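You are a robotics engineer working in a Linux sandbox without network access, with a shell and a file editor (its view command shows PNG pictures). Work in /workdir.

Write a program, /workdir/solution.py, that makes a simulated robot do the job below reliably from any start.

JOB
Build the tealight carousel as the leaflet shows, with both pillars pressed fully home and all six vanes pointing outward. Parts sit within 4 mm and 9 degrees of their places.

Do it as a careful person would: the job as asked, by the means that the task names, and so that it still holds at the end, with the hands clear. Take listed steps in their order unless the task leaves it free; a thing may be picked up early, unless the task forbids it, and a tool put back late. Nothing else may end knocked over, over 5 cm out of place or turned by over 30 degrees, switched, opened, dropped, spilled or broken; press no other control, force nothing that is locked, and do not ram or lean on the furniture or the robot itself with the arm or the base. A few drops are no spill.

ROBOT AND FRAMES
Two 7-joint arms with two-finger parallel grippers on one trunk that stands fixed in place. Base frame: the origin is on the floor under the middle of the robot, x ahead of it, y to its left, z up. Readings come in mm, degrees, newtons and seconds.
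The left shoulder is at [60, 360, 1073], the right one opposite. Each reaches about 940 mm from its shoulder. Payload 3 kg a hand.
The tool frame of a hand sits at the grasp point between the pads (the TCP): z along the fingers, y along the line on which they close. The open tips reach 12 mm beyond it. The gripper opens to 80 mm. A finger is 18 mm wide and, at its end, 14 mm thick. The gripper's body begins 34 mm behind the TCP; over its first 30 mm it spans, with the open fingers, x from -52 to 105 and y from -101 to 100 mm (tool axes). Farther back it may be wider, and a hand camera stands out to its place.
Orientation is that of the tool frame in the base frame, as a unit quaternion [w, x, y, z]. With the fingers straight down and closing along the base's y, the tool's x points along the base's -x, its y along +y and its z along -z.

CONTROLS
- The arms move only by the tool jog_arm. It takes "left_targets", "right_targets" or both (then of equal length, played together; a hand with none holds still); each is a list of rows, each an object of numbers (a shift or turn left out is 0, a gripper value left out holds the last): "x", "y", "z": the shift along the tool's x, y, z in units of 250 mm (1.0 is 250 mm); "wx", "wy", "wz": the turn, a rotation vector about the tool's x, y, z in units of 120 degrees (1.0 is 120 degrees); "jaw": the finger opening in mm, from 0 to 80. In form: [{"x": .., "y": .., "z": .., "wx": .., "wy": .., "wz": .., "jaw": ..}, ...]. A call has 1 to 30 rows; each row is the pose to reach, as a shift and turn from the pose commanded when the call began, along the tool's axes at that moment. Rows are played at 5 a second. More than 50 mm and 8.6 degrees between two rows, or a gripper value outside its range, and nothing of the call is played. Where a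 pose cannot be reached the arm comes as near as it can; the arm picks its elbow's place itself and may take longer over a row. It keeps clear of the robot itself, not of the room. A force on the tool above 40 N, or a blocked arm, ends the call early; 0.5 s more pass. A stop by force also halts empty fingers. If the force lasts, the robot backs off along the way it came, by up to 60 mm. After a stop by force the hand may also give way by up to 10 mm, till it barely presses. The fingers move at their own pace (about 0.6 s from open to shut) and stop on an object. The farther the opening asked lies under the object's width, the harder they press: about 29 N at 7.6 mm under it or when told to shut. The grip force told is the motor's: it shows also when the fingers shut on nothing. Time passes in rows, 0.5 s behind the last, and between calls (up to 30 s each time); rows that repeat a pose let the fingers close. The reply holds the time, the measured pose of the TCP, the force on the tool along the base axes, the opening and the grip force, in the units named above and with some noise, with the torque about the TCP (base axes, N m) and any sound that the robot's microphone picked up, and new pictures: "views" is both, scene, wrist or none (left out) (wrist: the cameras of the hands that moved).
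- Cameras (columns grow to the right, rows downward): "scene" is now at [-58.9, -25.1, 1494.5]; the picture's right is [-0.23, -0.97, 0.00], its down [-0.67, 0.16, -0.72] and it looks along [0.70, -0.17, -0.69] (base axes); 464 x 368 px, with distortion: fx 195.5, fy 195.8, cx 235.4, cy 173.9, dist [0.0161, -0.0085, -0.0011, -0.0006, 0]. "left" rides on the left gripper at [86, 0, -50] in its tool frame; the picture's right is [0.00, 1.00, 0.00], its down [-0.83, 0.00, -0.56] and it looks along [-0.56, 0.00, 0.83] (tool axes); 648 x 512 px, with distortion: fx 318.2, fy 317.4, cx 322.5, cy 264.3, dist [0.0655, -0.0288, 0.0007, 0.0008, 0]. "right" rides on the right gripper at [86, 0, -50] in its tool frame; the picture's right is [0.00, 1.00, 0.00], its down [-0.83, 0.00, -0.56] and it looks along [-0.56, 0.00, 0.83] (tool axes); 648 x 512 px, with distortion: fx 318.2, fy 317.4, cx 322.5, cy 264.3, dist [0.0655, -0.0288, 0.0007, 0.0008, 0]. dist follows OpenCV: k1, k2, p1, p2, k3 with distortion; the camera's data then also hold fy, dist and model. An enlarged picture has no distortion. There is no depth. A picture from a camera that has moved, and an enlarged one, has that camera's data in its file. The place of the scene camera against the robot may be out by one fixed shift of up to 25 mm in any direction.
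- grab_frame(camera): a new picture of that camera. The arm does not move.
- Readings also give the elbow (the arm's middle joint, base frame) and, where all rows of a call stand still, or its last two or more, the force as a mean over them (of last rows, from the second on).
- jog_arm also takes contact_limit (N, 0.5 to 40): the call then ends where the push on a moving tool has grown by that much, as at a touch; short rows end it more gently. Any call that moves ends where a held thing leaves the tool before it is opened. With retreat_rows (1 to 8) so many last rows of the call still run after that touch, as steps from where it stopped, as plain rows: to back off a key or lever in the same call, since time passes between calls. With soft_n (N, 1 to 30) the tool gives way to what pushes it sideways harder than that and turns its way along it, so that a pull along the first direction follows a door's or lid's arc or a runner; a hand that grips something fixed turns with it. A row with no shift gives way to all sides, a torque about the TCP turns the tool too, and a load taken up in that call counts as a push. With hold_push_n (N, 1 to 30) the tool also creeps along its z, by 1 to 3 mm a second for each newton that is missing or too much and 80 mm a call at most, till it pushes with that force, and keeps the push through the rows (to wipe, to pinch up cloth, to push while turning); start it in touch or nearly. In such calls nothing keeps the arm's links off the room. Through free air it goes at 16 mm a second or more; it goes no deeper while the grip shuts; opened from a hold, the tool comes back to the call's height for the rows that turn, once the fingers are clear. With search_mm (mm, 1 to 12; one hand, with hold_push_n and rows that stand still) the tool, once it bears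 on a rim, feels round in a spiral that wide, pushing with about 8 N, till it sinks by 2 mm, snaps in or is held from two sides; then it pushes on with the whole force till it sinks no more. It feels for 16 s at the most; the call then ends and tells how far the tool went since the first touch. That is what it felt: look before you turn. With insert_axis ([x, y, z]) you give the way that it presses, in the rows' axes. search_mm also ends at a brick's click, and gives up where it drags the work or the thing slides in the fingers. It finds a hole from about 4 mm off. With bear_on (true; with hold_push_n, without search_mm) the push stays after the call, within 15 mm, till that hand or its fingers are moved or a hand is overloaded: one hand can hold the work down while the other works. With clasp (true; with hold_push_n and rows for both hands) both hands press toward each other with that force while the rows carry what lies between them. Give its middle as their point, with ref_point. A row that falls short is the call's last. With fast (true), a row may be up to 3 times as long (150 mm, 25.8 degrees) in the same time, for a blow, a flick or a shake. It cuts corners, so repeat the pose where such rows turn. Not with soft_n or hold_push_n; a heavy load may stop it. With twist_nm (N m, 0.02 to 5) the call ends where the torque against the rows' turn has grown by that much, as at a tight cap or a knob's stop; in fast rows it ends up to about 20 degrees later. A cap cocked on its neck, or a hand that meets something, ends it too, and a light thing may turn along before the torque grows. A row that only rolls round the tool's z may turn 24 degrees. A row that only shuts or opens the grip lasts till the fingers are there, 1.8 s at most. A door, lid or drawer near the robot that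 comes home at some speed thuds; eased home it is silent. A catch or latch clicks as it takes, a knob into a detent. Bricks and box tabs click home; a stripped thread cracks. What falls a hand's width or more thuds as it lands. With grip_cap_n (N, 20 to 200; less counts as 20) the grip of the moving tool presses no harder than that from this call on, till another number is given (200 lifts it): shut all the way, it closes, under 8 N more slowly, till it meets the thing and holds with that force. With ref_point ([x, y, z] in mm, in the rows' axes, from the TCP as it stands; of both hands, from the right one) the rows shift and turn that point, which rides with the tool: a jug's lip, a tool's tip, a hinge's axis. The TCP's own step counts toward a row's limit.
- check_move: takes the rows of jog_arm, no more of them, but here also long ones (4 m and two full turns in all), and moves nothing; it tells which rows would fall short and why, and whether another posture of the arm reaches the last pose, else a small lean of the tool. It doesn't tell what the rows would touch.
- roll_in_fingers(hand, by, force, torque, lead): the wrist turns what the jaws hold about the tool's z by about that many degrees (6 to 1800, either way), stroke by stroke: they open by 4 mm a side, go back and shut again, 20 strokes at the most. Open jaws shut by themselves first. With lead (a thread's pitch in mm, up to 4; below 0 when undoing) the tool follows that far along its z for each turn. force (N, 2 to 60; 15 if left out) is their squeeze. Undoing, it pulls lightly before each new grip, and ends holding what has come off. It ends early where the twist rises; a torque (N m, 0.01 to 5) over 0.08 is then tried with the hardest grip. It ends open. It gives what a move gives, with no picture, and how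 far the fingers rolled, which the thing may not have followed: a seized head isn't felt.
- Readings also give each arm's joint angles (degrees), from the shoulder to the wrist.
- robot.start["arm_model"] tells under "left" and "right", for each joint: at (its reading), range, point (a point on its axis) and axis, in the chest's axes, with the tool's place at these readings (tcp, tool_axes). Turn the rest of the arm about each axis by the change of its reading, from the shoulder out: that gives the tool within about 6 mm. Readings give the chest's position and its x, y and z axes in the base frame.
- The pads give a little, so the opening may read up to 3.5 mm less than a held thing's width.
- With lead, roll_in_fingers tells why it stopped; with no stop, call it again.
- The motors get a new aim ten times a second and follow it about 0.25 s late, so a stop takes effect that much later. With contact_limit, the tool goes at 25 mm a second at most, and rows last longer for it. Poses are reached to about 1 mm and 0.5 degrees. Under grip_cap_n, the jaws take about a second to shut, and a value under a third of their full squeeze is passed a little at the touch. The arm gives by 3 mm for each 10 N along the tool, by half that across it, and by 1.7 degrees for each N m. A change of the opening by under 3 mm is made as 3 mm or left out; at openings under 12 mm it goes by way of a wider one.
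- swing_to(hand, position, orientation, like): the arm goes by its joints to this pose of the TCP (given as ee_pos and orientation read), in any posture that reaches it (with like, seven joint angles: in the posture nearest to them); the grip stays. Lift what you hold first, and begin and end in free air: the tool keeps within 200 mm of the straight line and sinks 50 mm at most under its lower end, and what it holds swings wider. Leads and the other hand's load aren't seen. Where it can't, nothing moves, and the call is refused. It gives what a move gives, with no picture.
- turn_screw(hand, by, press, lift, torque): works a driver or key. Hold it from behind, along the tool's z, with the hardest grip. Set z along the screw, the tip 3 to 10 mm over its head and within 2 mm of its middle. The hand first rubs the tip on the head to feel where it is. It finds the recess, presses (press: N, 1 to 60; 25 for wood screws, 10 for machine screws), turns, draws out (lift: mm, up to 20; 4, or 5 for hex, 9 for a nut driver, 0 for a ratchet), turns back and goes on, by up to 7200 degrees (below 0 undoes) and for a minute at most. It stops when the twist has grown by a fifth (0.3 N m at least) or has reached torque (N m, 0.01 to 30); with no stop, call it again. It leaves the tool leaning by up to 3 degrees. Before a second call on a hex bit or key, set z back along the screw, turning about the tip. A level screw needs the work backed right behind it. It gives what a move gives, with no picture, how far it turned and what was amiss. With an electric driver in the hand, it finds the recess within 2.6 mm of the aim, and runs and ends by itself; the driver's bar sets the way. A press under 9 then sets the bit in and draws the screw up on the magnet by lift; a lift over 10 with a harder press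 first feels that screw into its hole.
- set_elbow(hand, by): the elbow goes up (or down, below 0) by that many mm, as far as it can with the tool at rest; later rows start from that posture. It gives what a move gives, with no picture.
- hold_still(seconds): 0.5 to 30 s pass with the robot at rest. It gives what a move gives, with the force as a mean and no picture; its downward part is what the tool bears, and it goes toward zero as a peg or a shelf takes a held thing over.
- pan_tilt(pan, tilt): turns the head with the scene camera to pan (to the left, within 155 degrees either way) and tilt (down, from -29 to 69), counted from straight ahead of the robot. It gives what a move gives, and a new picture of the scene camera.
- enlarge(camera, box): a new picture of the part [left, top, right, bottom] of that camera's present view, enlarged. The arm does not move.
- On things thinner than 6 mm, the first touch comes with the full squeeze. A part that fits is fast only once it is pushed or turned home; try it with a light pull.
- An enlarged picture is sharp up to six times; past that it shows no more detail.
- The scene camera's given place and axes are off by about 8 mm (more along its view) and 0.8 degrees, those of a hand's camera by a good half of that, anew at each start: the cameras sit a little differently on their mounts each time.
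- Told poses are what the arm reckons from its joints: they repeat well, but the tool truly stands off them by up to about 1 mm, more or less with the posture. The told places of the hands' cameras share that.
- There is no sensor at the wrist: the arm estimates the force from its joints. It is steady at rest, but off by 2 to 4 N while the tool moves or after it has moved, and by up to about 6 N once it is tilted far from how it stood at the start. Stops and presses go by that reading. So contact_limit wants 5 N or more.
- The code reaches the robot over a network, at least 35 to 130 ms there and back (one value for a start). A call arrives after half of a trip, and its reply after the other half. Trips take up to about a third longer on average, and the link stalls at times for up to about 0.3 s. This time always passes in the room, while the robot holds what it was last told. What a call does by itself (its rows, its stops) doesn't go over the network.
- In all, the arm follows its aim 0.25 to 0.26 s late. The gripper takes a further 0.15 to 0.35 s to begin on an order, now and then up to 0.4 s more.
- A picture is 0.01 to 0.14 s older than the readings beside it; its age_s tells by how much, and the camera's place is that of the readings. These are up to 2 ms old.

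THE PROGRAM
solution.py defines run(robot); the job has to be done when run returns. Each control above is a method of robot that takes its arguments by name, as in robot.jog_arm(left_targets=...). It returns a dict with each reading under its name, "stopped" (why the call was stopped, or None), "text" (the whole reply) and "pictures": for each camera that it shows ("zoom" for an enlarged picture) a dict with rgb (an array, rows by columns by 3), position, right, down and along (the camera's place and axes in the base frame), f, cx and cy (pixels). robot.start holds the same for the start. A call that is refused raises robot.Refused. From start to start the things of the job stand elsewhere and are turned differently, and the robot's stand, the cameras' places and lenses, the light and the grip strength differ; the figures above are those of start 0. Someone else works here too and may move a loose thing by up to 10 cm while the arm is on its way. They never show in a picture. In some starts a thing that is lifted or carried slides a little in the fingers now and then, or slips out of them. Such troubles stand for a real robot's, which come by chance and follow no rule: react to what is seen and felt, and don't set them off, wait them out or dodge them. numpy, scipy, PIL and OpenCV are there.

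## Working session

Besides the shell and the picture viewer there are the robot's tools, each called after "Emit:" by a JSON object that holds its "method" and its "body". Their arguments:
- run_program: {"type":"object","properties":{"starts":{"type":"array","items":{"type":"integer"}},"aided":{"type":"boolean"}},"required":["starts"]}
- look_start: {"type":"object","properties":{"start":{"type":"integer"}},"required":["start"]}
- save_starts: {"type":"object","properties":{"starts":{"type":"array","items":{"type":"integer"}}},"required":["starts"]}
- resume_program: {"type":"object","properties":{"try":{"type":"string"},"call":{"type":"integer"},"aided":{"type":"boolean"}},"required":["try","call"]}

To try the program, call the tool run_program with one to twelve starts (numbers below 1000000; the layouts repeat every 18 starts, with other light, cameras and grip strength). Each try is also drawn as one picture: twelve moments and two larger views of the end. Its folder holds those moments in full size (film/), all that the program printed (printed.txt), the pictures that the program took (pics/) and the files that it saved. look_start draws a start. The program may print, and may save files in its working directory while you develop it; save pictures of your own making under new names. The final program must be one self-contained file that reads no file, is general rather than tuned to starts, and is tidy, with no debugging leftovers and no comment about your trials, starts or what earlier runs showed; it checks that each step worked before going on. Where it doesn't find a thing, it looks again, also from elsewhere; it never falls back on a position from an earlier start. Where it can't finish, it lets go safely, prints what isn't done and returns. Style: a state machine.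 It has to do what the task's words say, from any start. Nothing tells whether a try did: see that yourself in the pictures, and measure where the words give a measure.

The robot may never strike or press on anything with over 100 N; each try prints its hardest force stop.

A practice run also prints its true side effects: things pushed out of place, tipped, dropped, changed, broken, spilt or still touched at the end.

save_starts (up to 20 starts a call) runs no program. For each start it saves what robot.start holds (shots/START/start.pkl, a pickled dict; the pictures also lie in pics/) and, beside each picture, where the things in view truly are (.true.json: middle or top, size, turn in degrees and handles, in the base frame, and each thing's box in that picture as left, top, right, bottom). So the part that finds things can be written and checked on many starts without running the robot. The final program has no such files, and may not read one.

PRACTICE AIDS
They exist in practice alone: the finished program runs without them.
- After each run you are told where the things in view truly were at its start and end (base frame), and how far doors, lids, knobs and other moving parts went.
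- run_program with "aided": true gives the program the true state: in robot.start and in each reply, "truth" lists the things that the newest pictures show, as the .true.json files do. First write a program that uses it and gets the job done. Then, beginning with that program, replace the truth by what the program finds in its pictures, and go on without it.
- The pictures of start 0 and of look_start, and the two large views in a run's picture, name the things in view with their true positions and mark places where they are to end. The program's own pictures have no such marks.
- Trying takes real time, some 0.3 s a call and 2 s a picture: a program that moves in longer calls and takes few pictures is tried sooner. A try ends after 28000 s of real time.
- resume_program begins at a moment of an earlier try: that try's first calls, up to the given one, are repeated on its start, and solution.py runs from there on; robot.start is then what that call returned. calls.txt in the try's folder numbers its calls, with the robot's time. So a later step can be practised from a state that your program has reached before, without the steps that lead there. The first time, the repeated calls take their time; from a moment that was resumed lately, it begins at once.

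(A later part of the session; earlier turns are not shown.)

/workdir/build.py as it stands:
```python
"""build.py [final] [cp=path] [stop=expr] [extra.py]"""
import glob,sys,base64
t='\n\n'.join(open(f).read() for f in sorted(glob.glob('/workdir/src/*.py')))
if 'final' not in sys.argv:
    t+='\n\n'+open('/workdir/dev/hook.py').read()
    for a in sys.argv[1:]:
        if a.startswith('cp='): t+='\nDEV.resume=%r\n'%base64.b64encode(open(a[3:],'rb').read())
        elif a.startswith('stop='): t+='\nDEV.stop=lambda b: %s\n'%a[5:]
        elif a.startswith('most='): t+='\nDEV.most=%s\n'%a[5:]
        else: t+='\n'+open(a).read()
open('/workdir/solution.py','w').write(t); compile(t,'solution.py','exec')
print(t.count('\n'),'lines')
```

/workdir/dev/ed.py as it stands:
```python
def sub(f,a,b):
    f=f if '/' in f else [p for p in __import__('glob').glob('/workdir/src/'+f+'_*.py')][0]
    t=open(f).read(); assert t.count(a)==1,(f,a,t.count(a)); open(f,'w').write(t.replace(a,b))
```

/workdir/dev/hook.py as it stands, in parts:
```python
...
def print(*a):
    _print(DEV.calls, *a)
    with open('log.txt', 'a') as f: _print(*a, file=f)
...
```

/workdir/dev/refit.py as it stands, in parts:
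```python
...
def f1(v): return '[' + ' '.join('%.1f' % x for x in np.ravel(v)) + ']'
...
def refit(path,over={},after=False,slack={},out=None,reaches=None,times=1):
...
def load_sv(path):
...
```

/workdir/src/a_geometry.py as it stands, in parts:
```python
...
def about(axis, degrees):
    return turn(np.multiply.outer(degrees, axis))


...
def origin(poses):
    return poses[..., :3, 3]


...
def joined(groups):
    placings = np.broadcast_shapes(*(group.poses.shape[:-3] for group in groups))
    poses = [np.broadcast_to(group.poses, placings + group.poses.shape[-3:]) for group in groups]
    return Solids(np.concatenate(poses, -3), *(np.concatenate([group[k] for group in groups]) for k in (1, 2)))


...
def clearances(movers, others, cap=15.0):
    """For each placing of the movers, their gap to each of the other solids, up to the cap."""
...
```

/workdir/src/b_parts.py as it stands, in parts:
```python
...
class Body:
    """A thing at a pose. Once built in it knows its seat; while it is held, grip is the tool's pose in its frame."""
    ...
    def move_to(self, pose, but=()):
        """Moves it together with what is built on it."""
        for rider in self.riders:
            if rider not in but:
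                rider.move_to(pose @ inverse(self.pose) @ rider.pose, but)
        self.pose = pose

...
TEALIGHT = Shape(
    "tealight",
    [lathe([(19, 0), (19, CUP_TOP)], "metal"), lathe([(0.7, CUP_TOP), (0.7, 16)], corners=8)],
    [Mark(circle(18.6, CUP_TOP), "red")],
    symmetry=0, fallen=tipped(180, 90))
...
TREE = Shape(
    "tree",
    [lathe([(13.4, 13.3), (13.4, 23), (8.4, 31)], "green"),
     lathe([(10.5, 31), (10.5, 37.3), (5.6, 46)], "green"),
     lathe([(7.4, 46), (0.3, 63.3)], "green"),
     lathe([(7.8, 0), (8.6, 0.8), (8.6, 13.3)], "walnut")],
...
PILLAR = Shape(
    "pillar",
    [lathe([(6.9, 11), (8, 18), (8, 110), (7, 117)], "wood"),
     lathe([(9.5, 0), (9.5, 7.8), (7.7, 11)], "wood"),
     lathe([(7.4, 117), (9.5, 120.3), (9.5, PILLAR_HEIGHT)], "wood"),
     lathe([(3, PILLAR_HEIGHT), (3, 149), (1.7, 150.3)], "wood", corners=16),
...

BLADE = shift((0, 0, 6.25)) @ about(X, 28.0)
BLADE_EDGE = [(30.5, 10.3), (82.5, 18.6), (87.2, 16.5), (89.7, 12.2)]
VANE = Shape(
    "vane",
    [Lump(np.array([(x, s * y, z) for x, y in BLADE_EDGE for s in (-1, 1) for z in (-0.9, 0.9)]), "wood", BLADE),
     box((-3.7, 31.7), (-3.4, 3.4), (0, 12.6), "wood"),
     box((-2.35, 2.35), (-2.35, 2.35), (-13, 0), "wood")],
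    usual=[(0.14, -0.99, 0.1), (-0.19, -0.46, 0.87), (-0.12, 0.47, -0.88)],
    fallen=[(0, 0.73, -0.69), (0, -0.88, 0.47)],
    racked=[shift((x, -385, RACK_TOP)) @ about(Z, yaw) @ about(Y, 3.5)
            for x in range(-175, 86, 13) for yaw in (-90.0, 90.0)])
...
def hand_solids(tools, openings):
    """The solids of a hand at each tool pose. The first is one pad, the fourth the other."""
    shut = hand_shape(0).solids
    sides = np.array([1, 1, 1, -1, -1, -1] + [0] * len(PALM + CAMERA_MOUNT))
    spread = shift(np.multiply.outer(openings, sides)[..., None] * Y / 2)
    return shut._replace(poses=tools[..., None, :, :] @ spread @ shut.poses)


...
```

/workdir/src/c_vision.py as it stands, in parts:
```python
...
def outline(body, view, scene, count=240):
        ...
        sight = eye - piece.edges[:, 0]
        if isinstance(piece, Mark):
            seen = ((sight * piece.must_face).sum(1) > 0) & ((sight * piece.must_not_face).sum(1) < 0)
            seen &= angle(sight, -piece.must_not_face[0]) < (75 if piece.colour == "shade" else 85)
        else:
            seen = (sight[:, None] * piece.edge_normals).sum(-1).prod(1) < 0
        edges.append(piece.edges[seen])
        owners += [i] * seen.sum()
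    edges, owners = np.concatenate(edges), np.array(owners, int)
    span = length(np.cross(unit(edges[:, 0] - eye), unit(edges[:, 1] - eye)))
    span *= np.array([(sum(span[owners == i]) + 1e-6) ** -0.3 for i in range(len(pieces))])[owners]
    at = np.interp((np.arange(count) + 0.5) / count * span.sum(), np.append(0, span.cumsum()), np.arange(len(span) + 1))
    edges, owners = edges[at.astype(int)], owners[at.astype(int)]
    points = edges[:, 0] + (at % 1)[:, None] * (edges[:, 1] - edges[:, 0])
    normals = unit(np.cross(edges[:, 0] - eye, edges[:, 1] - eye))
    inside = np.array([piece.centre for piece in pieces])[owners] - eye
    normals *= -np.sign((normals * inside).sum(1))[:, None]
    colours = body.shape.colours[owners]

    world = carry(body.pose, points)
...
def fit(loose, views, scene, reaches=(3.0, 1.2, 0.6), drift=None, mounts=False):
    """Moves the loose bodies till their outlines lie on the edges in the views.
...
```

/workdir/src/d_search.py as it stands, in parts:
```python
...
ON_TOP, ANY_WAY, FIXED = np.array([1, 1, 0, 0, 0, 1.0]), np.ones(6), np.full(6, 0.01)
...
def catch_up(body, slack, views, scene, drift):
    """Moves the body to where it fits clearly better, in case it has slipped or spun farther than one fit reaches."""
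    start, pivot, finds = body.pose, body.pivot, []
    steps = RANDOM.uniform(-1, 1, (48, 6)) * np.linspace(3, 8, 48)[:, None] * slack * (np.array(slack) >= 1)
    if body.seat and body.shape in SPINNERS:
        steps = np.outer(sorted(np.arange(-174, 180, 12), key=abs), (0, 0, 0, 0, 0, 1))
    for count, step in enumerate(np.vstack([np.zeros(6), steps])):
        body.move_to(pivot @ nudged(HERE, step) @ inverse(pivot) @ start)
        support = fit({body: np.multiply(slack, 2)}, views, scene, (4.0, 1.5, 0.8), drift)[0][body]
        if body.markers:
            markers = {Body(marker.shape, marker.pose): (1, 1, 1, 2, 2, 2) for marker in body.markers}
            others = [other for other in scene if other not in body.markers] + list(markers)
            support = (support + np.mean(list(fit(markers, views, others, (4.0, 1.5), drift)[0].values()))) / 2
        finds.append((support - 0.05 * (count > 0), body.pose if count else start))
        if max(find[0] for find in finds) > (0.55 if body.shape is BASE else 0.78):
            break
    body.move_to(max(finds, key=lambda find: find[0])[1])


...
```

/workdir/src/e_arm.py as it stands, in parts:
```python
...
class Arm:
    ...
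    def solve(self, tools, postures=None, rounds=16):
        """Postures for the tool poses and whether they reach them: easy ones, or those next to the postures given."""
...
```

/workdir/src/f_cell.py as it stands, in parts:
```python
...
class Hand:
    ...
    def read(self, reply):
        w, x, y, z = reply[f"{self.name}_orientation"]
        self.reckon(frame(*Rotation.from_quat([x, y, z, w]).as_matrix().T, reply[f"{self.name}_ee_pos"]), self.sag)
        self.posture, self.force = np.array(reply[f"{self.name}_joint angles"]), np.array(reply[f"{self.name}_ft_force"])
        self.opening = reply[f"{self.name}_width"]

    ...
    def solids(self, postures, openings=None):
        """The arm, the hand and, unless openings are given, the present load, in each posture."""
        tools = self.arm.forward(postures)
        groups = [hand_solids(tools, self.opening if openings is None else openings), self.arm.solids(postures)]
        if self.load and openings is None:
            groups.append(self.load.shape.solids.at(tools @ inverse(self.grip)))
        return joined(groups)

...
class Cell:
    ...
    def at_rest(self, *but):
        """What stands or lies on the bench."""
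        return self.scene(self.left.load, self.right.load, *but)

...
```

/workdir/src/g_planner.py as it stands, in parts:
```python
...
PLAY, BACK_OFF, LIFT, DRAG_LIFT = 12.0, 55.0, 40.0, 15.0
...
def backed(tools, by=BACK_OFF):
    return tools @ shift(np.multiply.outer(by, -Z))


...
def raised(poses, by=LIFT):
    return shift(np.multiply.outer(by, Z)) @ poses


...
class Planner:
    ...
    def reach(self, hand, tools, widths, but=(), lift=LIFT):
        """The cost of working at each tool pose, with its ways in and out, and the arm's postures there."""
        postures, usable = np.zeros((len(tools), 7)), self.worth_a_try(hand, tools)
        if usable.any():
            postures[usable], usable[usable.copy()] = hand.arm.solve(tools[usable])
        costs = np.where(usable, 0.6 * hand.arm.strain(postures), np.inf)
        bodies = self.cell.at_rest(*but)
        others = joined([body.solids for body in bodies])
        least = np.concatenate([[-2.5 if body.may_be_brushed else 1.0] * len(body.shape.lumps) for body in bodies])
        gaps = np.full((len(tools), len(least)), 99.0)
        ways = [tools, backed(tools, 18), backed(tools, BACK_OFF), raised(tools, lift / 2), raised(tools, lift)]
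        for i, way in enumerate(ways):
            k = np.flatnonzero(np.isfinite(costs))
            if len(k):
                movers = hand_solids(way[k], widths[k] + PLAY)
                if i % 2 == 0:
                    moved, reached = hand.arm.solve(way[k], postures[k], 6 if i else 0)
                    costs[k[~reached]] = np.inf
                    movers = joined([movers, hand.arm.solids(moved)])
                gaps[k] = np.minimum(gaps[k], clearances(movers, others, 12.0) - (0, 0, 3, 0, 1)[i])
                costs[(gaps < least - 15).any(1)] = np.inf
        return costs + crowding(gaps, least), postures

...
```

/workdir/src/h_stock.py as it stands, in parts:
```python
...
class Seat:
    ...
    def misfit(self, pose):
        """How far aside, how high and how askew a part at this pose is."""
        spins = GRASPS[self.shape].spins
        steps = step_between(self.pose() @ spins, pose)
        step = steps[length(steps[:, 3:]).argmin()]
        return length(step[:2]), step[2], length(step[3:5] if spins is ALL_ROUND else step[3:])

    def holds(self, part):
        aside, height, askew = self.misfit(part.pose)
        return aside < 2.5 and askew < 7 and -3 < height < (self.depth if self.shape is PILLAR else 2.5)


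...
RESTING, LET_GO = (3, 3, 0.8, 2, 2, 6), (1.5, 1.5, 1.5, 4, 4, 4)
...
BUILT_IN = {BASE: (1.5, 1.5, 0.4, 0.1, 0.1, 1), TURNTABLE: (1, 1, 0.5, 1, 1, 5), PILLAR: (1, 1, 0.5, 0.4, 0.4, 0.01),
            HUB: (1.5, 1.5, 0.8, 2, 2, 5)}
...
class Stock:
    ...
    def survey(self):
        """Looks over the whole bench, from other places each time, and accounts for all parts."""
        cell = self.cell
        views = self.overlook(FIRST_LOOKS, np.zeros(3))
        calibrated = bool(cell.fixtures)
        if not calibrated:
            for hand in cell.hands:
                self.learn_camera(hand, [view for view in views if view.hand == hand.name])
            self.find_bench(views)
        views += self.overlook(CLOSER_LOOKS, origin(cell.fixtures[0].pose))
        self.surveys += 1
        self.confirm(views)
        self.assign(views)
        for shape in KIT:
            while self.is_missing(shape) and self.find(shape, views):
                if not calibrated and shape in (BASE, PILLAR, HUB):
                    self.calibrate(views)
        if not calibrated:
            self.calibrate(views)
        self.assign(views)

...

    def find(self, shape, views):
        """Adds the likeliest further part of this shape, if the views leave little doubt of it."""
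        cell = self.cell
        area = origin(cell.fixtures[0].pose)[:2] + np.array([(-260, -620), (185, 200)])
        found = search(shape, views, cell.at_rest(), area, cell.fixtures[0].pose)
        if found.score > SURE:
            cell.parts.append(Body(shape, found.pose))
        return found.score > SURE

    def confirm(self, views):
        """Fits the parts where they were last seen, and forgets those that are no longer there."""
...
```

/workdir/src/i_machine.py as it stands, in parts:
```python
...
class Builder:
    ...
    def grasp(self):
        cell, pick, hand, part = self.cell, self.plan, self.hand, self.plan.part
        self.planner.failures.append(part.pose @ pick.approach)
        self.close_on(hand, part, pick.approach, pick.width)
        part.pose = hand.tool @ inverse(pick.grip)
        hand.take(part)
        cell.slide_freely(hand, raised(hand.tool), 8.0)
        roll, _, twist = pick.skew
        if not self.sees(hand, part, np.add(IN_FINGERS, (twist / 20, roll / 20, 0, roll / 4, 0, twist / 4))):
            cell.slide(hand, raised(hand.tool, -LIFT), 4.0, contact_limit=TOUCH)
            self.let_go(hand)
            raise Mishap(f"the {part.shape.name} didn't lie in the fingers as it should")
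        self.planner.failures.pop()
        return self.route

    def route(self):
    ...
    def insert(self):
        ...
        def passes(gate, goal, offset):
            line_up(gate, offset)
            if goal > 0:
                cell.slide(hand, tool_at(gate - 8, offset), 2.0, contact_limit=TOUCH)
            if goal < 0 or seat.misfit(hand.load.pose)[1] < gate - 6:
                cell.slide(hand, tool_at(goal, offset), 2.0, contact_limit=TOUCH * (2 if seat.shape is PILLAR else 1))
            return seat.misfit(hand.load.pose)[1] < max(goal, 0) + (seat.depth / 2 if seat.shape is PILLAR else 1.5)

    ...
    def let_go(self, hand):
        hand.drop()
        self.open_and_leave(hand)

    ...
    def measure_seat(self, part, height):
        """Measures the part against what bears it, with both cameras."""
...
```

```bash
cd /workdir && cat dev/ed.py && python3 - <<'E'
exec(open('/workdir/dev/ed.py').read())
sub('c',"""    edges, owners = np.concatenate(edges), np.array(owners, int)
""","""    edges, owners = np.concatenate(edges), np.array(owners, int)
    if not len(edges):
        return edges[:, 0], edges[:, 1], owners
""")
sub('d',"np.linspace(3, 8, 48)","np.linspace(1.5, 8, 48)")
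sub('g',"""        ways = [tools, backed(tools, 18), backed(tools, BACK_OFF), raised(tools, lift / 2), raised(tools, lift)]
        for i, way in enumerate(ways):
            k = np.flatnonzero(np.isfinite(costs))
            if len(k):
                movers = hand_solids(way[k], widths[k] + PLAY)
                if i % 2 == 0:
                    moved, reached = hand.arm.solve(way[k], postures[k], 6 if i else 0)
                    costs[k[~reached]] = np.inf
                    movers = joined([movers, hand.arm.solids(moved)])
                gaps[k] = np.minimum(gaps[k], clearances(movers, others, 12.0) - (0, 0, 3, 0, 1)[i])
""","""        ways = [(tools, PLAY, 0), (backed(tools, 18), PLAY, 0), (backed(tools, BACK_OFF), PLAY, 3),
                (raised(tools, lift / 2), PLAY, 0), (raised(tools, lift), PLAY, 1), (tools, 0, -1.5)]
        for i, (way, play, margin) in enumerate(ways):
            k = np.flatnonzero(np.isfinite(costs))
            if len(k):
                movers = hand_solids(way[k], widths[k] + play)
                if i % 2 == 0:
                    moved, reached = hand.arm.solve(way[k], postures[k], 6 if i else 0)
                    costs[k[~reached]] = np.inf
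                    movers = joined([movers, hand.arm.solids(moved)])
                gaps[k] = np.minimum(gaps[k], clearances(movers, others, 12.0) - margin)
""")
sub('h',"""        aside, height, askew = self.misfit(part.pose)
        return aside < 2.5 and askew < 7 and -3 < height < (self.depth if self.shape is PILLAR else 2.5)
""","""        \"\"\"Whether the part sits in it. One that has been seen to do so from close by gets the benefit of the doubt.\"\"\"
        aside, height, askew = np.divide(self.misfit(part.pose), 1.8 if part is self.part else 1)
        return aside < 2.5 and askew < 7 and -4 < height < (self.depth if self.shape is PILLAR else 2.5)

    @property
    def drop(self):
        \"\"\"How high over home its part may be let go.\"\"\"
        return {PILLAR: self.depth / 2, TEALIGHT: self.depth - 1.5}.get(self.shape, 1.5)
""")
sub('i',"max(goal, 0) + (seat.depth / 2 if seat.shape is PILLAR else 1.5)","max(goal, 0) + seat.drop")
sub('i',"""        self.let_go(hand)
        self.measure_seat(part, 0.0)
""","""        self.let_go(hand)
        if part.shape is not PILLAR:
            part.pose = raised(part.pose, -seat.misfit(part.pose)[1]) @ about(Y, VANE_DROOP * (part.shape is VANE))
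        self.measure_seat(part, 0.0)
""")
sub('b',"""BLADE = shift""","""VANE_DROOP = 3.5
BLADE = shift""")
sub('b',"about(Y, 3.5)","about(Y, VANE_DROOP)")
E
cat > dev/t42.py <<'E'
exec(open('/workdir/dev/refit.py').read())
import time
for p in sys.argv[1:]:
  for reg in (0,1):
    b,views=load_sv(p); c=b.cell; t=time.time()
    if not c.parts: continue
    if reg:
        fit(dict.fromkeys([c.fixtures[0]]+[q for q in c.parts if q.seat and q.shape not in (TREE,VANE)],FIXED),views,c.at_rest(),(4.0,2.0,1.0),{'left':2.0,'right':2.0})
        print('   ',[f1(origin(v.fitted)-origin(v.pose)) for v in views])
        for v in views: v.pose=v.fitted
    out=[]
    for q in c.parts:
        before=q.pose; s=fit({q:BUILT_IN.get(q.shape,RESTING) if q.seat else RESTING},views,c.at_rest(),(4.0,2.0,1.0))[0][q]
        out.append((s,*(origin(q.pose)-origin(before)))); q.move_to(before)
    out=np.array(out); print(p[9:],reg,'sup',np.round(np.sort(out[:,0])[:6],2).tolist(),'mean %.2f'%out[:,0].mean(),'shift rms',f1(np.sqrt((out[:,1:]**2).mean(0))),'max',f1(np.abs(out[:,1:]).max(0)),'%.0fs'%(time.time()-t))
E
python3 dev/t42.py runs/023_start{1,2,7,12}/sv[1-9]*.pkl
```

```text
def sub(f,a,b):
    f=f if '/' in f else [p for p in __import__('glob').glob('/workdir/src/'+f+'_*.py')][0]
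    t=open(f).read(); assert t.count(a)==1,(f,a,t.count(a)); open(f,'w').write(t.replace(a,b))
start1/sv583.pkl 0 sup [0.74, 0.75, 0.8, 0.81, 0.81, 0.81] mean 0.86 shift rms [0.8 2.2 1.6] max [2.4 4.3 3.3] 3s
    ['[-0.1 -0.0 -0.2]', '[0.1 3.7 0.6]', '[0.4 3.0 2.6]', '[1.0 2.4 -0.5]', '[0.4 1.6 -0.7]', '[-0.1 1.0 0.5]', '[-1.4 3.4 3.7]', '[-0.1 4.9 2.6]', '[-0.6 4.9 3.3]']
start1/sv583.pkl 1 sup [0.76, 0.77, 0.79, 0.79, 0.81, 0.83] mean 0.87 shift rms [1.1 1.5 0.9] max [2.5 3.2 2.1] 5s
start1/sv860.pkl 0 sup [0.76, 0.77, 0.78, 0.78, 0.82, 0.86] mean 0.88 shift rms [0.5 0.3 0.3] max [1.1 0.7 0.6] 3s
    ['[-0.5 0.1 0.6]', '[-0.2 0.5 0.4]', '[0.8 -0.0 -0.1]', '[-0.5 0.3 -0.2]', '[-0.0 0.4 -0.8]', '[0.7 0.4 -0.2]', '[-2.1 -0.1 -0.5]', '[-1.6 0.4 -1.4]', '[-0.8 -0.4 1.0]']
start1/sv860.pkl 1 sup [0.74, 0.76, 0.77, 0.78, 0.81, 0.85] mean 0.88 shift rms [0.3 0.2 0.1] max [0.7 0.6 0.3] 5s
start2/sv889.pkl 0 sup [0.59, 0.63, 0.64, 0.66, 0.67, 0.72] mean 0.78 shift rms [1.6 0.9 1.6] max [2.7 2.0 3.2] 3s
    ['[-0.9 2.4 2.1]', '[1.0 1.3 1.7]', '[0.5 -1.2 2.1]', '[0.4 1.0 1.6]', '[0.4 0.6 0.5]', '[0.9 2.3 1.0]', '[0.7 0.4 2.0]', '[0.2 -0.0 1.0]', '[1.1 0.1 3.7]']
start2/sv889.pkl 1 sup [0.72, 0.79, 0.8, 0.81, 0.81, 0.83] mean 0.87 shift rms [0.2 0.6 0.5] max [0.5 1.8 1.1] 5s
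start7/sv197.pkl 0 sup [0.67, 0.8, 0.81, 0.82, 0.82, 0.84] mean 0.89 shift rms [0.2 0.4 0.9] max [0.3 1.0 2.6] 2s
    ['[-0.4 0.8 0.7]', '[0.4 0.9 -0.1]', '[-0.1 0.3 0.9]', '[-0.3 1.1 0.4]', '[-0.0 0.9 0.3]', '[0.0 1.7 1.5]', '[0.2 0.0 1.1]', '[0.1 -0.0 0.1]', '[-0.2 1.4 1.9]']
start7/sv197.pkl 1 sup [0.61, 0.64, 0.69, 0.71, 0.72, 0.76] mean 0.81 shift rms [0.4 0.6 0.7] max [0.9 1.2 2.0] 3s
start7/sv634.pkl 0 sup [0.74, 0.77, 0.79, 0.81, 0.81, 0.85] mean 0.88 shift rms [0.7 1.4 0.6] max [1.3 2.9 1.5] 3s
    ['[1.4 1.3 -0.9]', '[-1.6 3.2 -0.9]', '[-0.8 2.4 -0.5]', '[-0.8 1.3 -1.2]', '[0.0 -0.4 -0.8]', '[0.8 1.0 -1.2]', '[-2.3 2.7 0.2]', '[-1.9 3.2 1.2]', '[-2.5 3.1 0.9]']
start7/sv634.pkl 1 sup [0.72, 0.79, 0.8, 0.8, 0.8, 0.83] mean 0.87 shift rms [0.6 0.8 0.4] max [1.4 1.8 0.7] 5s
start7/sv929.pkl 0 sup [0.78, 0.79, 0.79, 0.85, 0.87, 0.87] mean 0.90 shift rms [0.3 0.6 0.3] max [0.6 1.2 0.5] 3s
    ['[-0.0 -0.0 0.1]', '[-0.2 -0.4 0.1]', '[-0.2 0.4 -0.6]', '[-0.9 -0.7 0.5]', '[0.3 -0.2 -0.9]', '[0.5 0.2 0.5]', '[0.4 -0.2 -0.6]', '[0.6 -0.4 -0.4]', '[-0.4 -1.1 0.3]']
start7/sv929.pkl 1 sup [0.78, 0.78, 0.79, 0.84, 0.86, 0.88] mean 0.89 shift rms [0.2 0.3 0.2] max [0.5 0.7 0.4] 5s
start12/sv653.pkl 0 sup [0.49, 0.72, 0.77, 0.8, 0.81, 0.81] mean 0.85 shift rms [0.9 0.8 1.3] max [3.0 2.1 2.4] 3s
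    ['[0.2 -0.3 -0.4]', '[0.3 1.9 1.3]', '[-1.9 2.1 2.3]', '[-0.8 0.8 1.2]', '[0.4 0.4 0.4]', '[0.3 1.3 1.2]', '[-1.4 -0.4 2.2]', '[-0.5 1.5 2.1]', '[-0.7 1.3 2.6]']
start12/sv653.pkl 1 sup [0.44, 0.76, 0.76, 0.77, 0.79, 0.81] mean 0.85 shift rms [0.7 0.6 0.6] max [2.4 1.4 2.0] 5s
start12/sv863.pkl 0 sup [0.71, 0.74, 0.74, 0.74, 0.78, 0.8] mean 0.85 shift rms [0.4 1.0 0.4] max [1.1 2.3 1.0] 3s
    ['[0.0 0.1 0.1]', '[0.0 -0.8 -0.3]', '[-0.1 -0.4 0.1]', '[-1.9 -1.6 0.4]', '[0.3 -0.7 -1.0]', '[-0.3 -0.5 0.2]', '[-1.1 -1.2 -0.4]', '[0.0 -0.2 -1.0]', '[-0.7 -1.0 0.7]']
start12/sv863.pkl 1 sup [0.75, 0.78, 0.81, 0.81, 0.86, 0.9] mean 0.90 shift rms [0.1 0.5 0.3] max [0.4 1.2 0.6] 5s
```

```bash
cd /workdir && python3 - <<'E'
t=open('dev/t42.py').read()
a=t.index("        fit(dict.fromkeys"); b=t.index("        for v in views: v.pose")
t=t[:a]+"""        cp=[Body(q.shape,q.pose) for q in [c.fixtures[0]]+c.parts if q.grip is None]
        fit({q:(3,3,2,1,1,3) for q in cp},views,cp+c.fixtures[1:],(4.0,2.0,1.0),{'left':1.5,'right':1.5})
        print('   ',[f1(origin(v.fitted)-origin(v.pose)) for v in views])
"""+t[b:]
t=t.replace("for reg in (0,1)","for reg in (1,)")
open('dev/t42.py','w').write(t)
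E
python3 dev/t42.py runs/023_start{1,2,7,12}/sv[1-9]*.pkl
```

```text
    ['[0.2 0.5 0.2]', '[-0.1 1.1 1.4]', '[-0.2 0.8 1.1]', '[-0.2 0.9 1.0]', '[-0.1 0.6 0.7]', '[0.1 0.7 0.4]', '[-0.4 0.2 0.9]', '[0.2 0.7 1.1]', '[0.3 -0.4 1.6]']
start1/sv583.pkl 1 sup [0.76, 0.77, 0.81, 0.81, 0.82, 0.84] mean 0.88 shift rms [0.6 1.7 1.2] max [1.4 3.5 2.6] 6s
    ['[-0.3 -0.2 0.6]', '[-0.3 0.2 0.7]', '[0.2 -0.2 0.1]', '[-0.4 -0.1 -0.1]', '[-0.1 -0.1 -0.5]', '[0.3 0.4 -0.5]', '[-0.4 0.2 0.3]', '[-0.1 0.4 0.4]', '[-0.1 -0.7 0.5]']
start1/sv860.pkl 1 sup [0.76, 0.76, 0.77, 0.8, 0.81, 0.86] mean 0.89 shift rms [0.5 0.3 0.2] max [1.1 0.7 0.4] 7s
    ['[-0.0 0.7 1.4]', '[0.1 -0.0 1.6]', '[0.5 -0.1 1.8]', '[-0.5 0.1 1.2]', '[0.4 0.2 0.6]', '[0.3 0.7 0.7]', '[0.1 0.3 1.3]', '[0.4 0.5 1.4]', '[0.6 -0.4 1.6]']
start2/sv889.pkl 1 sup [0.74, 0.79, 0.8, 0.81, 0.83, 0.84] mean 0.88 shift rms [0.6 0.7 1.0] max [1.1 2.1 1.9] 7s
    ['[-0.4 0.0 0.7]', '[-0.7 0.3 0.4]', '[0.1 0.3 0.1]', '[0.1 -0.0 0.1]', '[0.5 -0.5 0.3]', '[-0.1 0.0 0.7]', '[0.2 0.4 -0.2]', '[0.2 0.1 0.2]', '[-0.2 0.6 0.1]']
start7/sv197.pkl 1 sup [0.65, 0.8, 0.81, 0.83, 0.84, 0.84] mean 0.89 shift rms [0.2 0.4 0.7] max [0.5 0.9 2.2] 5s
    ['[-0.1 -0.0 0.6]', '[-0.3 0.6 0.5]', '[-0.1 0.3 -0.1]', '[-0.1 0.3 0.3]', '[0.1 0.1 -0.1]', '[0.4 0.4 0.0]', '[-0.1 0.4 -0.2]', '[0.5 0.9 0.2]', '[-0.3 0.3 0.5]']
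start7/sv634.pkl 1 sup [0.73, 0.78, 0.79, 0.81, 0.82, 0.84] mean 0.88 shift rms [0.6 1.1 0.4] max [1.2 2.6 1.1] 6s
    ['[-0.0 -0.2 0.1]', '[-0.3 -0.2 0.3]', '[-0.4 -0.0 0.1]', '[-0.5 -0.2 0.2]', '[0.1 -0.3 -0.4]', '[0.4 -0.1 0.0]', '[0.2 0.1 -0.2]', '[0.6 0.5 -0.3]', '[-0.1 -0.5 0.1]']
start7/sv929.pkl 1 sup [0.78, 0.78, 0.79, 0.84, 0.88, 0.88] mean 0.90 shift rms [0.2 0.4 0.2] max [0.4 0.8 0.3] 7s
    ['[0.2 0.1 0.3]', '[0.0 0.7 1.0]', '[-0.6 0.1 0.9]', '[-0.7 0.2 0.8]', '[0.0 -0.8 -0.5]', '[-0.4 -0.5 1.2]', '[-0.6 -0.3 0.9]', '[0.2 0.8 1.1]', '[0.5 -0.3 1.2]']
start12/sv653.pkl 1 sup [0.49, 0.77, 0.78, 0.81, 0.82, 0.84] mean 0.87 shift rms [0.8 0.7 0.9] max [2.9 2.0 1.9] 6s
    ['[0.2 0.1 0.2]', '[-0.1 -0.1 0.5]', '[-0.2 0.3 0.7]', '[-1.6 -0.8 0.9]', '[0.1 -0.7 -1.0]', '[-0.1 -0.6 -0.2]', '[0.0 -0.3 0.5]', '[-0.1 0.3 -0.2]', '[0.4 -0.1 0.5]']
start12/sv863.pkl 1 sup [0.74, 0.77, 0.81, 0.81, 0.85, 0.9] mean 0.90 shift rms [0.3 0.8 0.3] max [0.7 1.6 0.5] 7s
```

```bash
cd /workdir && python3 - <<'E'
exec(open('/workdir/dev/ed.py').read())
sub('h',"""        self.surveys += 1
        self.confirm(views)
""","""        self.surveys += 1
        if calibrated:
            self.reconcile(views)
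        self.confirm(views)
""")
sub('h',"""    def find(self, shape, views):
""","""    def reconcile(self, views):
        \"\"\"Shifts the views till they agree on where the things are, for the arms sag differently in each posture.\"\"\"
        bodies = [Body(body.shape, body.pose) for body in self.cell.at_rest()]
        loose = {body: (3, 3, 2, 1, 1, 3) for body in bodies if body.shape.pieces}
        fit(loose, views, bodies, (4.0, 2.0, 1.0), {view.hand: 1.5 for view in views})
        for view in views:
            view.pose = view.fitted

    def find(self, shape, views):
""")
E
python3 build.py most=5 && cat dev/par.sh && timeout 560 env W=550 dev/par.sh dev/dry.py "5" "3" 2>&1 | tail -30 | cut -c1-200
```

```text
2535 lines
#!/bin/bash
# par.sh script "args A" "args B"
export OMP_NUM_THREADS=1 OPENBLAS_NUM_THREADS=1; cd /workdir
python3 $1 $2 > dev/a.log 2>&1 & python3 $1 $3 > dev/b.log 2>&1; wait; cat dev/a.log dev/b.log | sed 's/np.float..//g' | cut -c1-${W:-900}
5 52s legs231 
  |te:L7.5(855,133,760|10°)pt2 w38 r11 t0 put_5.8 
  |te:L4.5(768,145,758|2°)pt2 w38 r0 t0 put_6.6 |tr:R1.5 spin 
  |va:R15.0(894,-467,754|21°)pt82 w12 r5 t-36 SQ 
  |va:R11.9(895,-467,754|19°)pt82 w12 r0 t-17 hand9.1 hand5.0 
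  |va:R9.8(635,-513,755|1°)pt83 w12 r-5 t-6 hand9.3 hand5.1 
  |va:R9.4(653,-308,754|0°)pt82 w12 r-6 t4 hand9.4 hand5.2 <The carousel is built.>
3 37s legs203 |tr:R1.8 spin 
  |va:R10.2(703,-549,755|17°)pt83 w12 r-9 t7 hand9.2 hand4.9 
  |va:R9.2(620,-533,755|3°)pt83 w12 r-6 t-2 hand9.2 hand5.0 
  |va:R12.8(894,-530,755|27°)pt84 w12 r8 t-24 hand9.3 hand5.1 <The carousel is built.>
```

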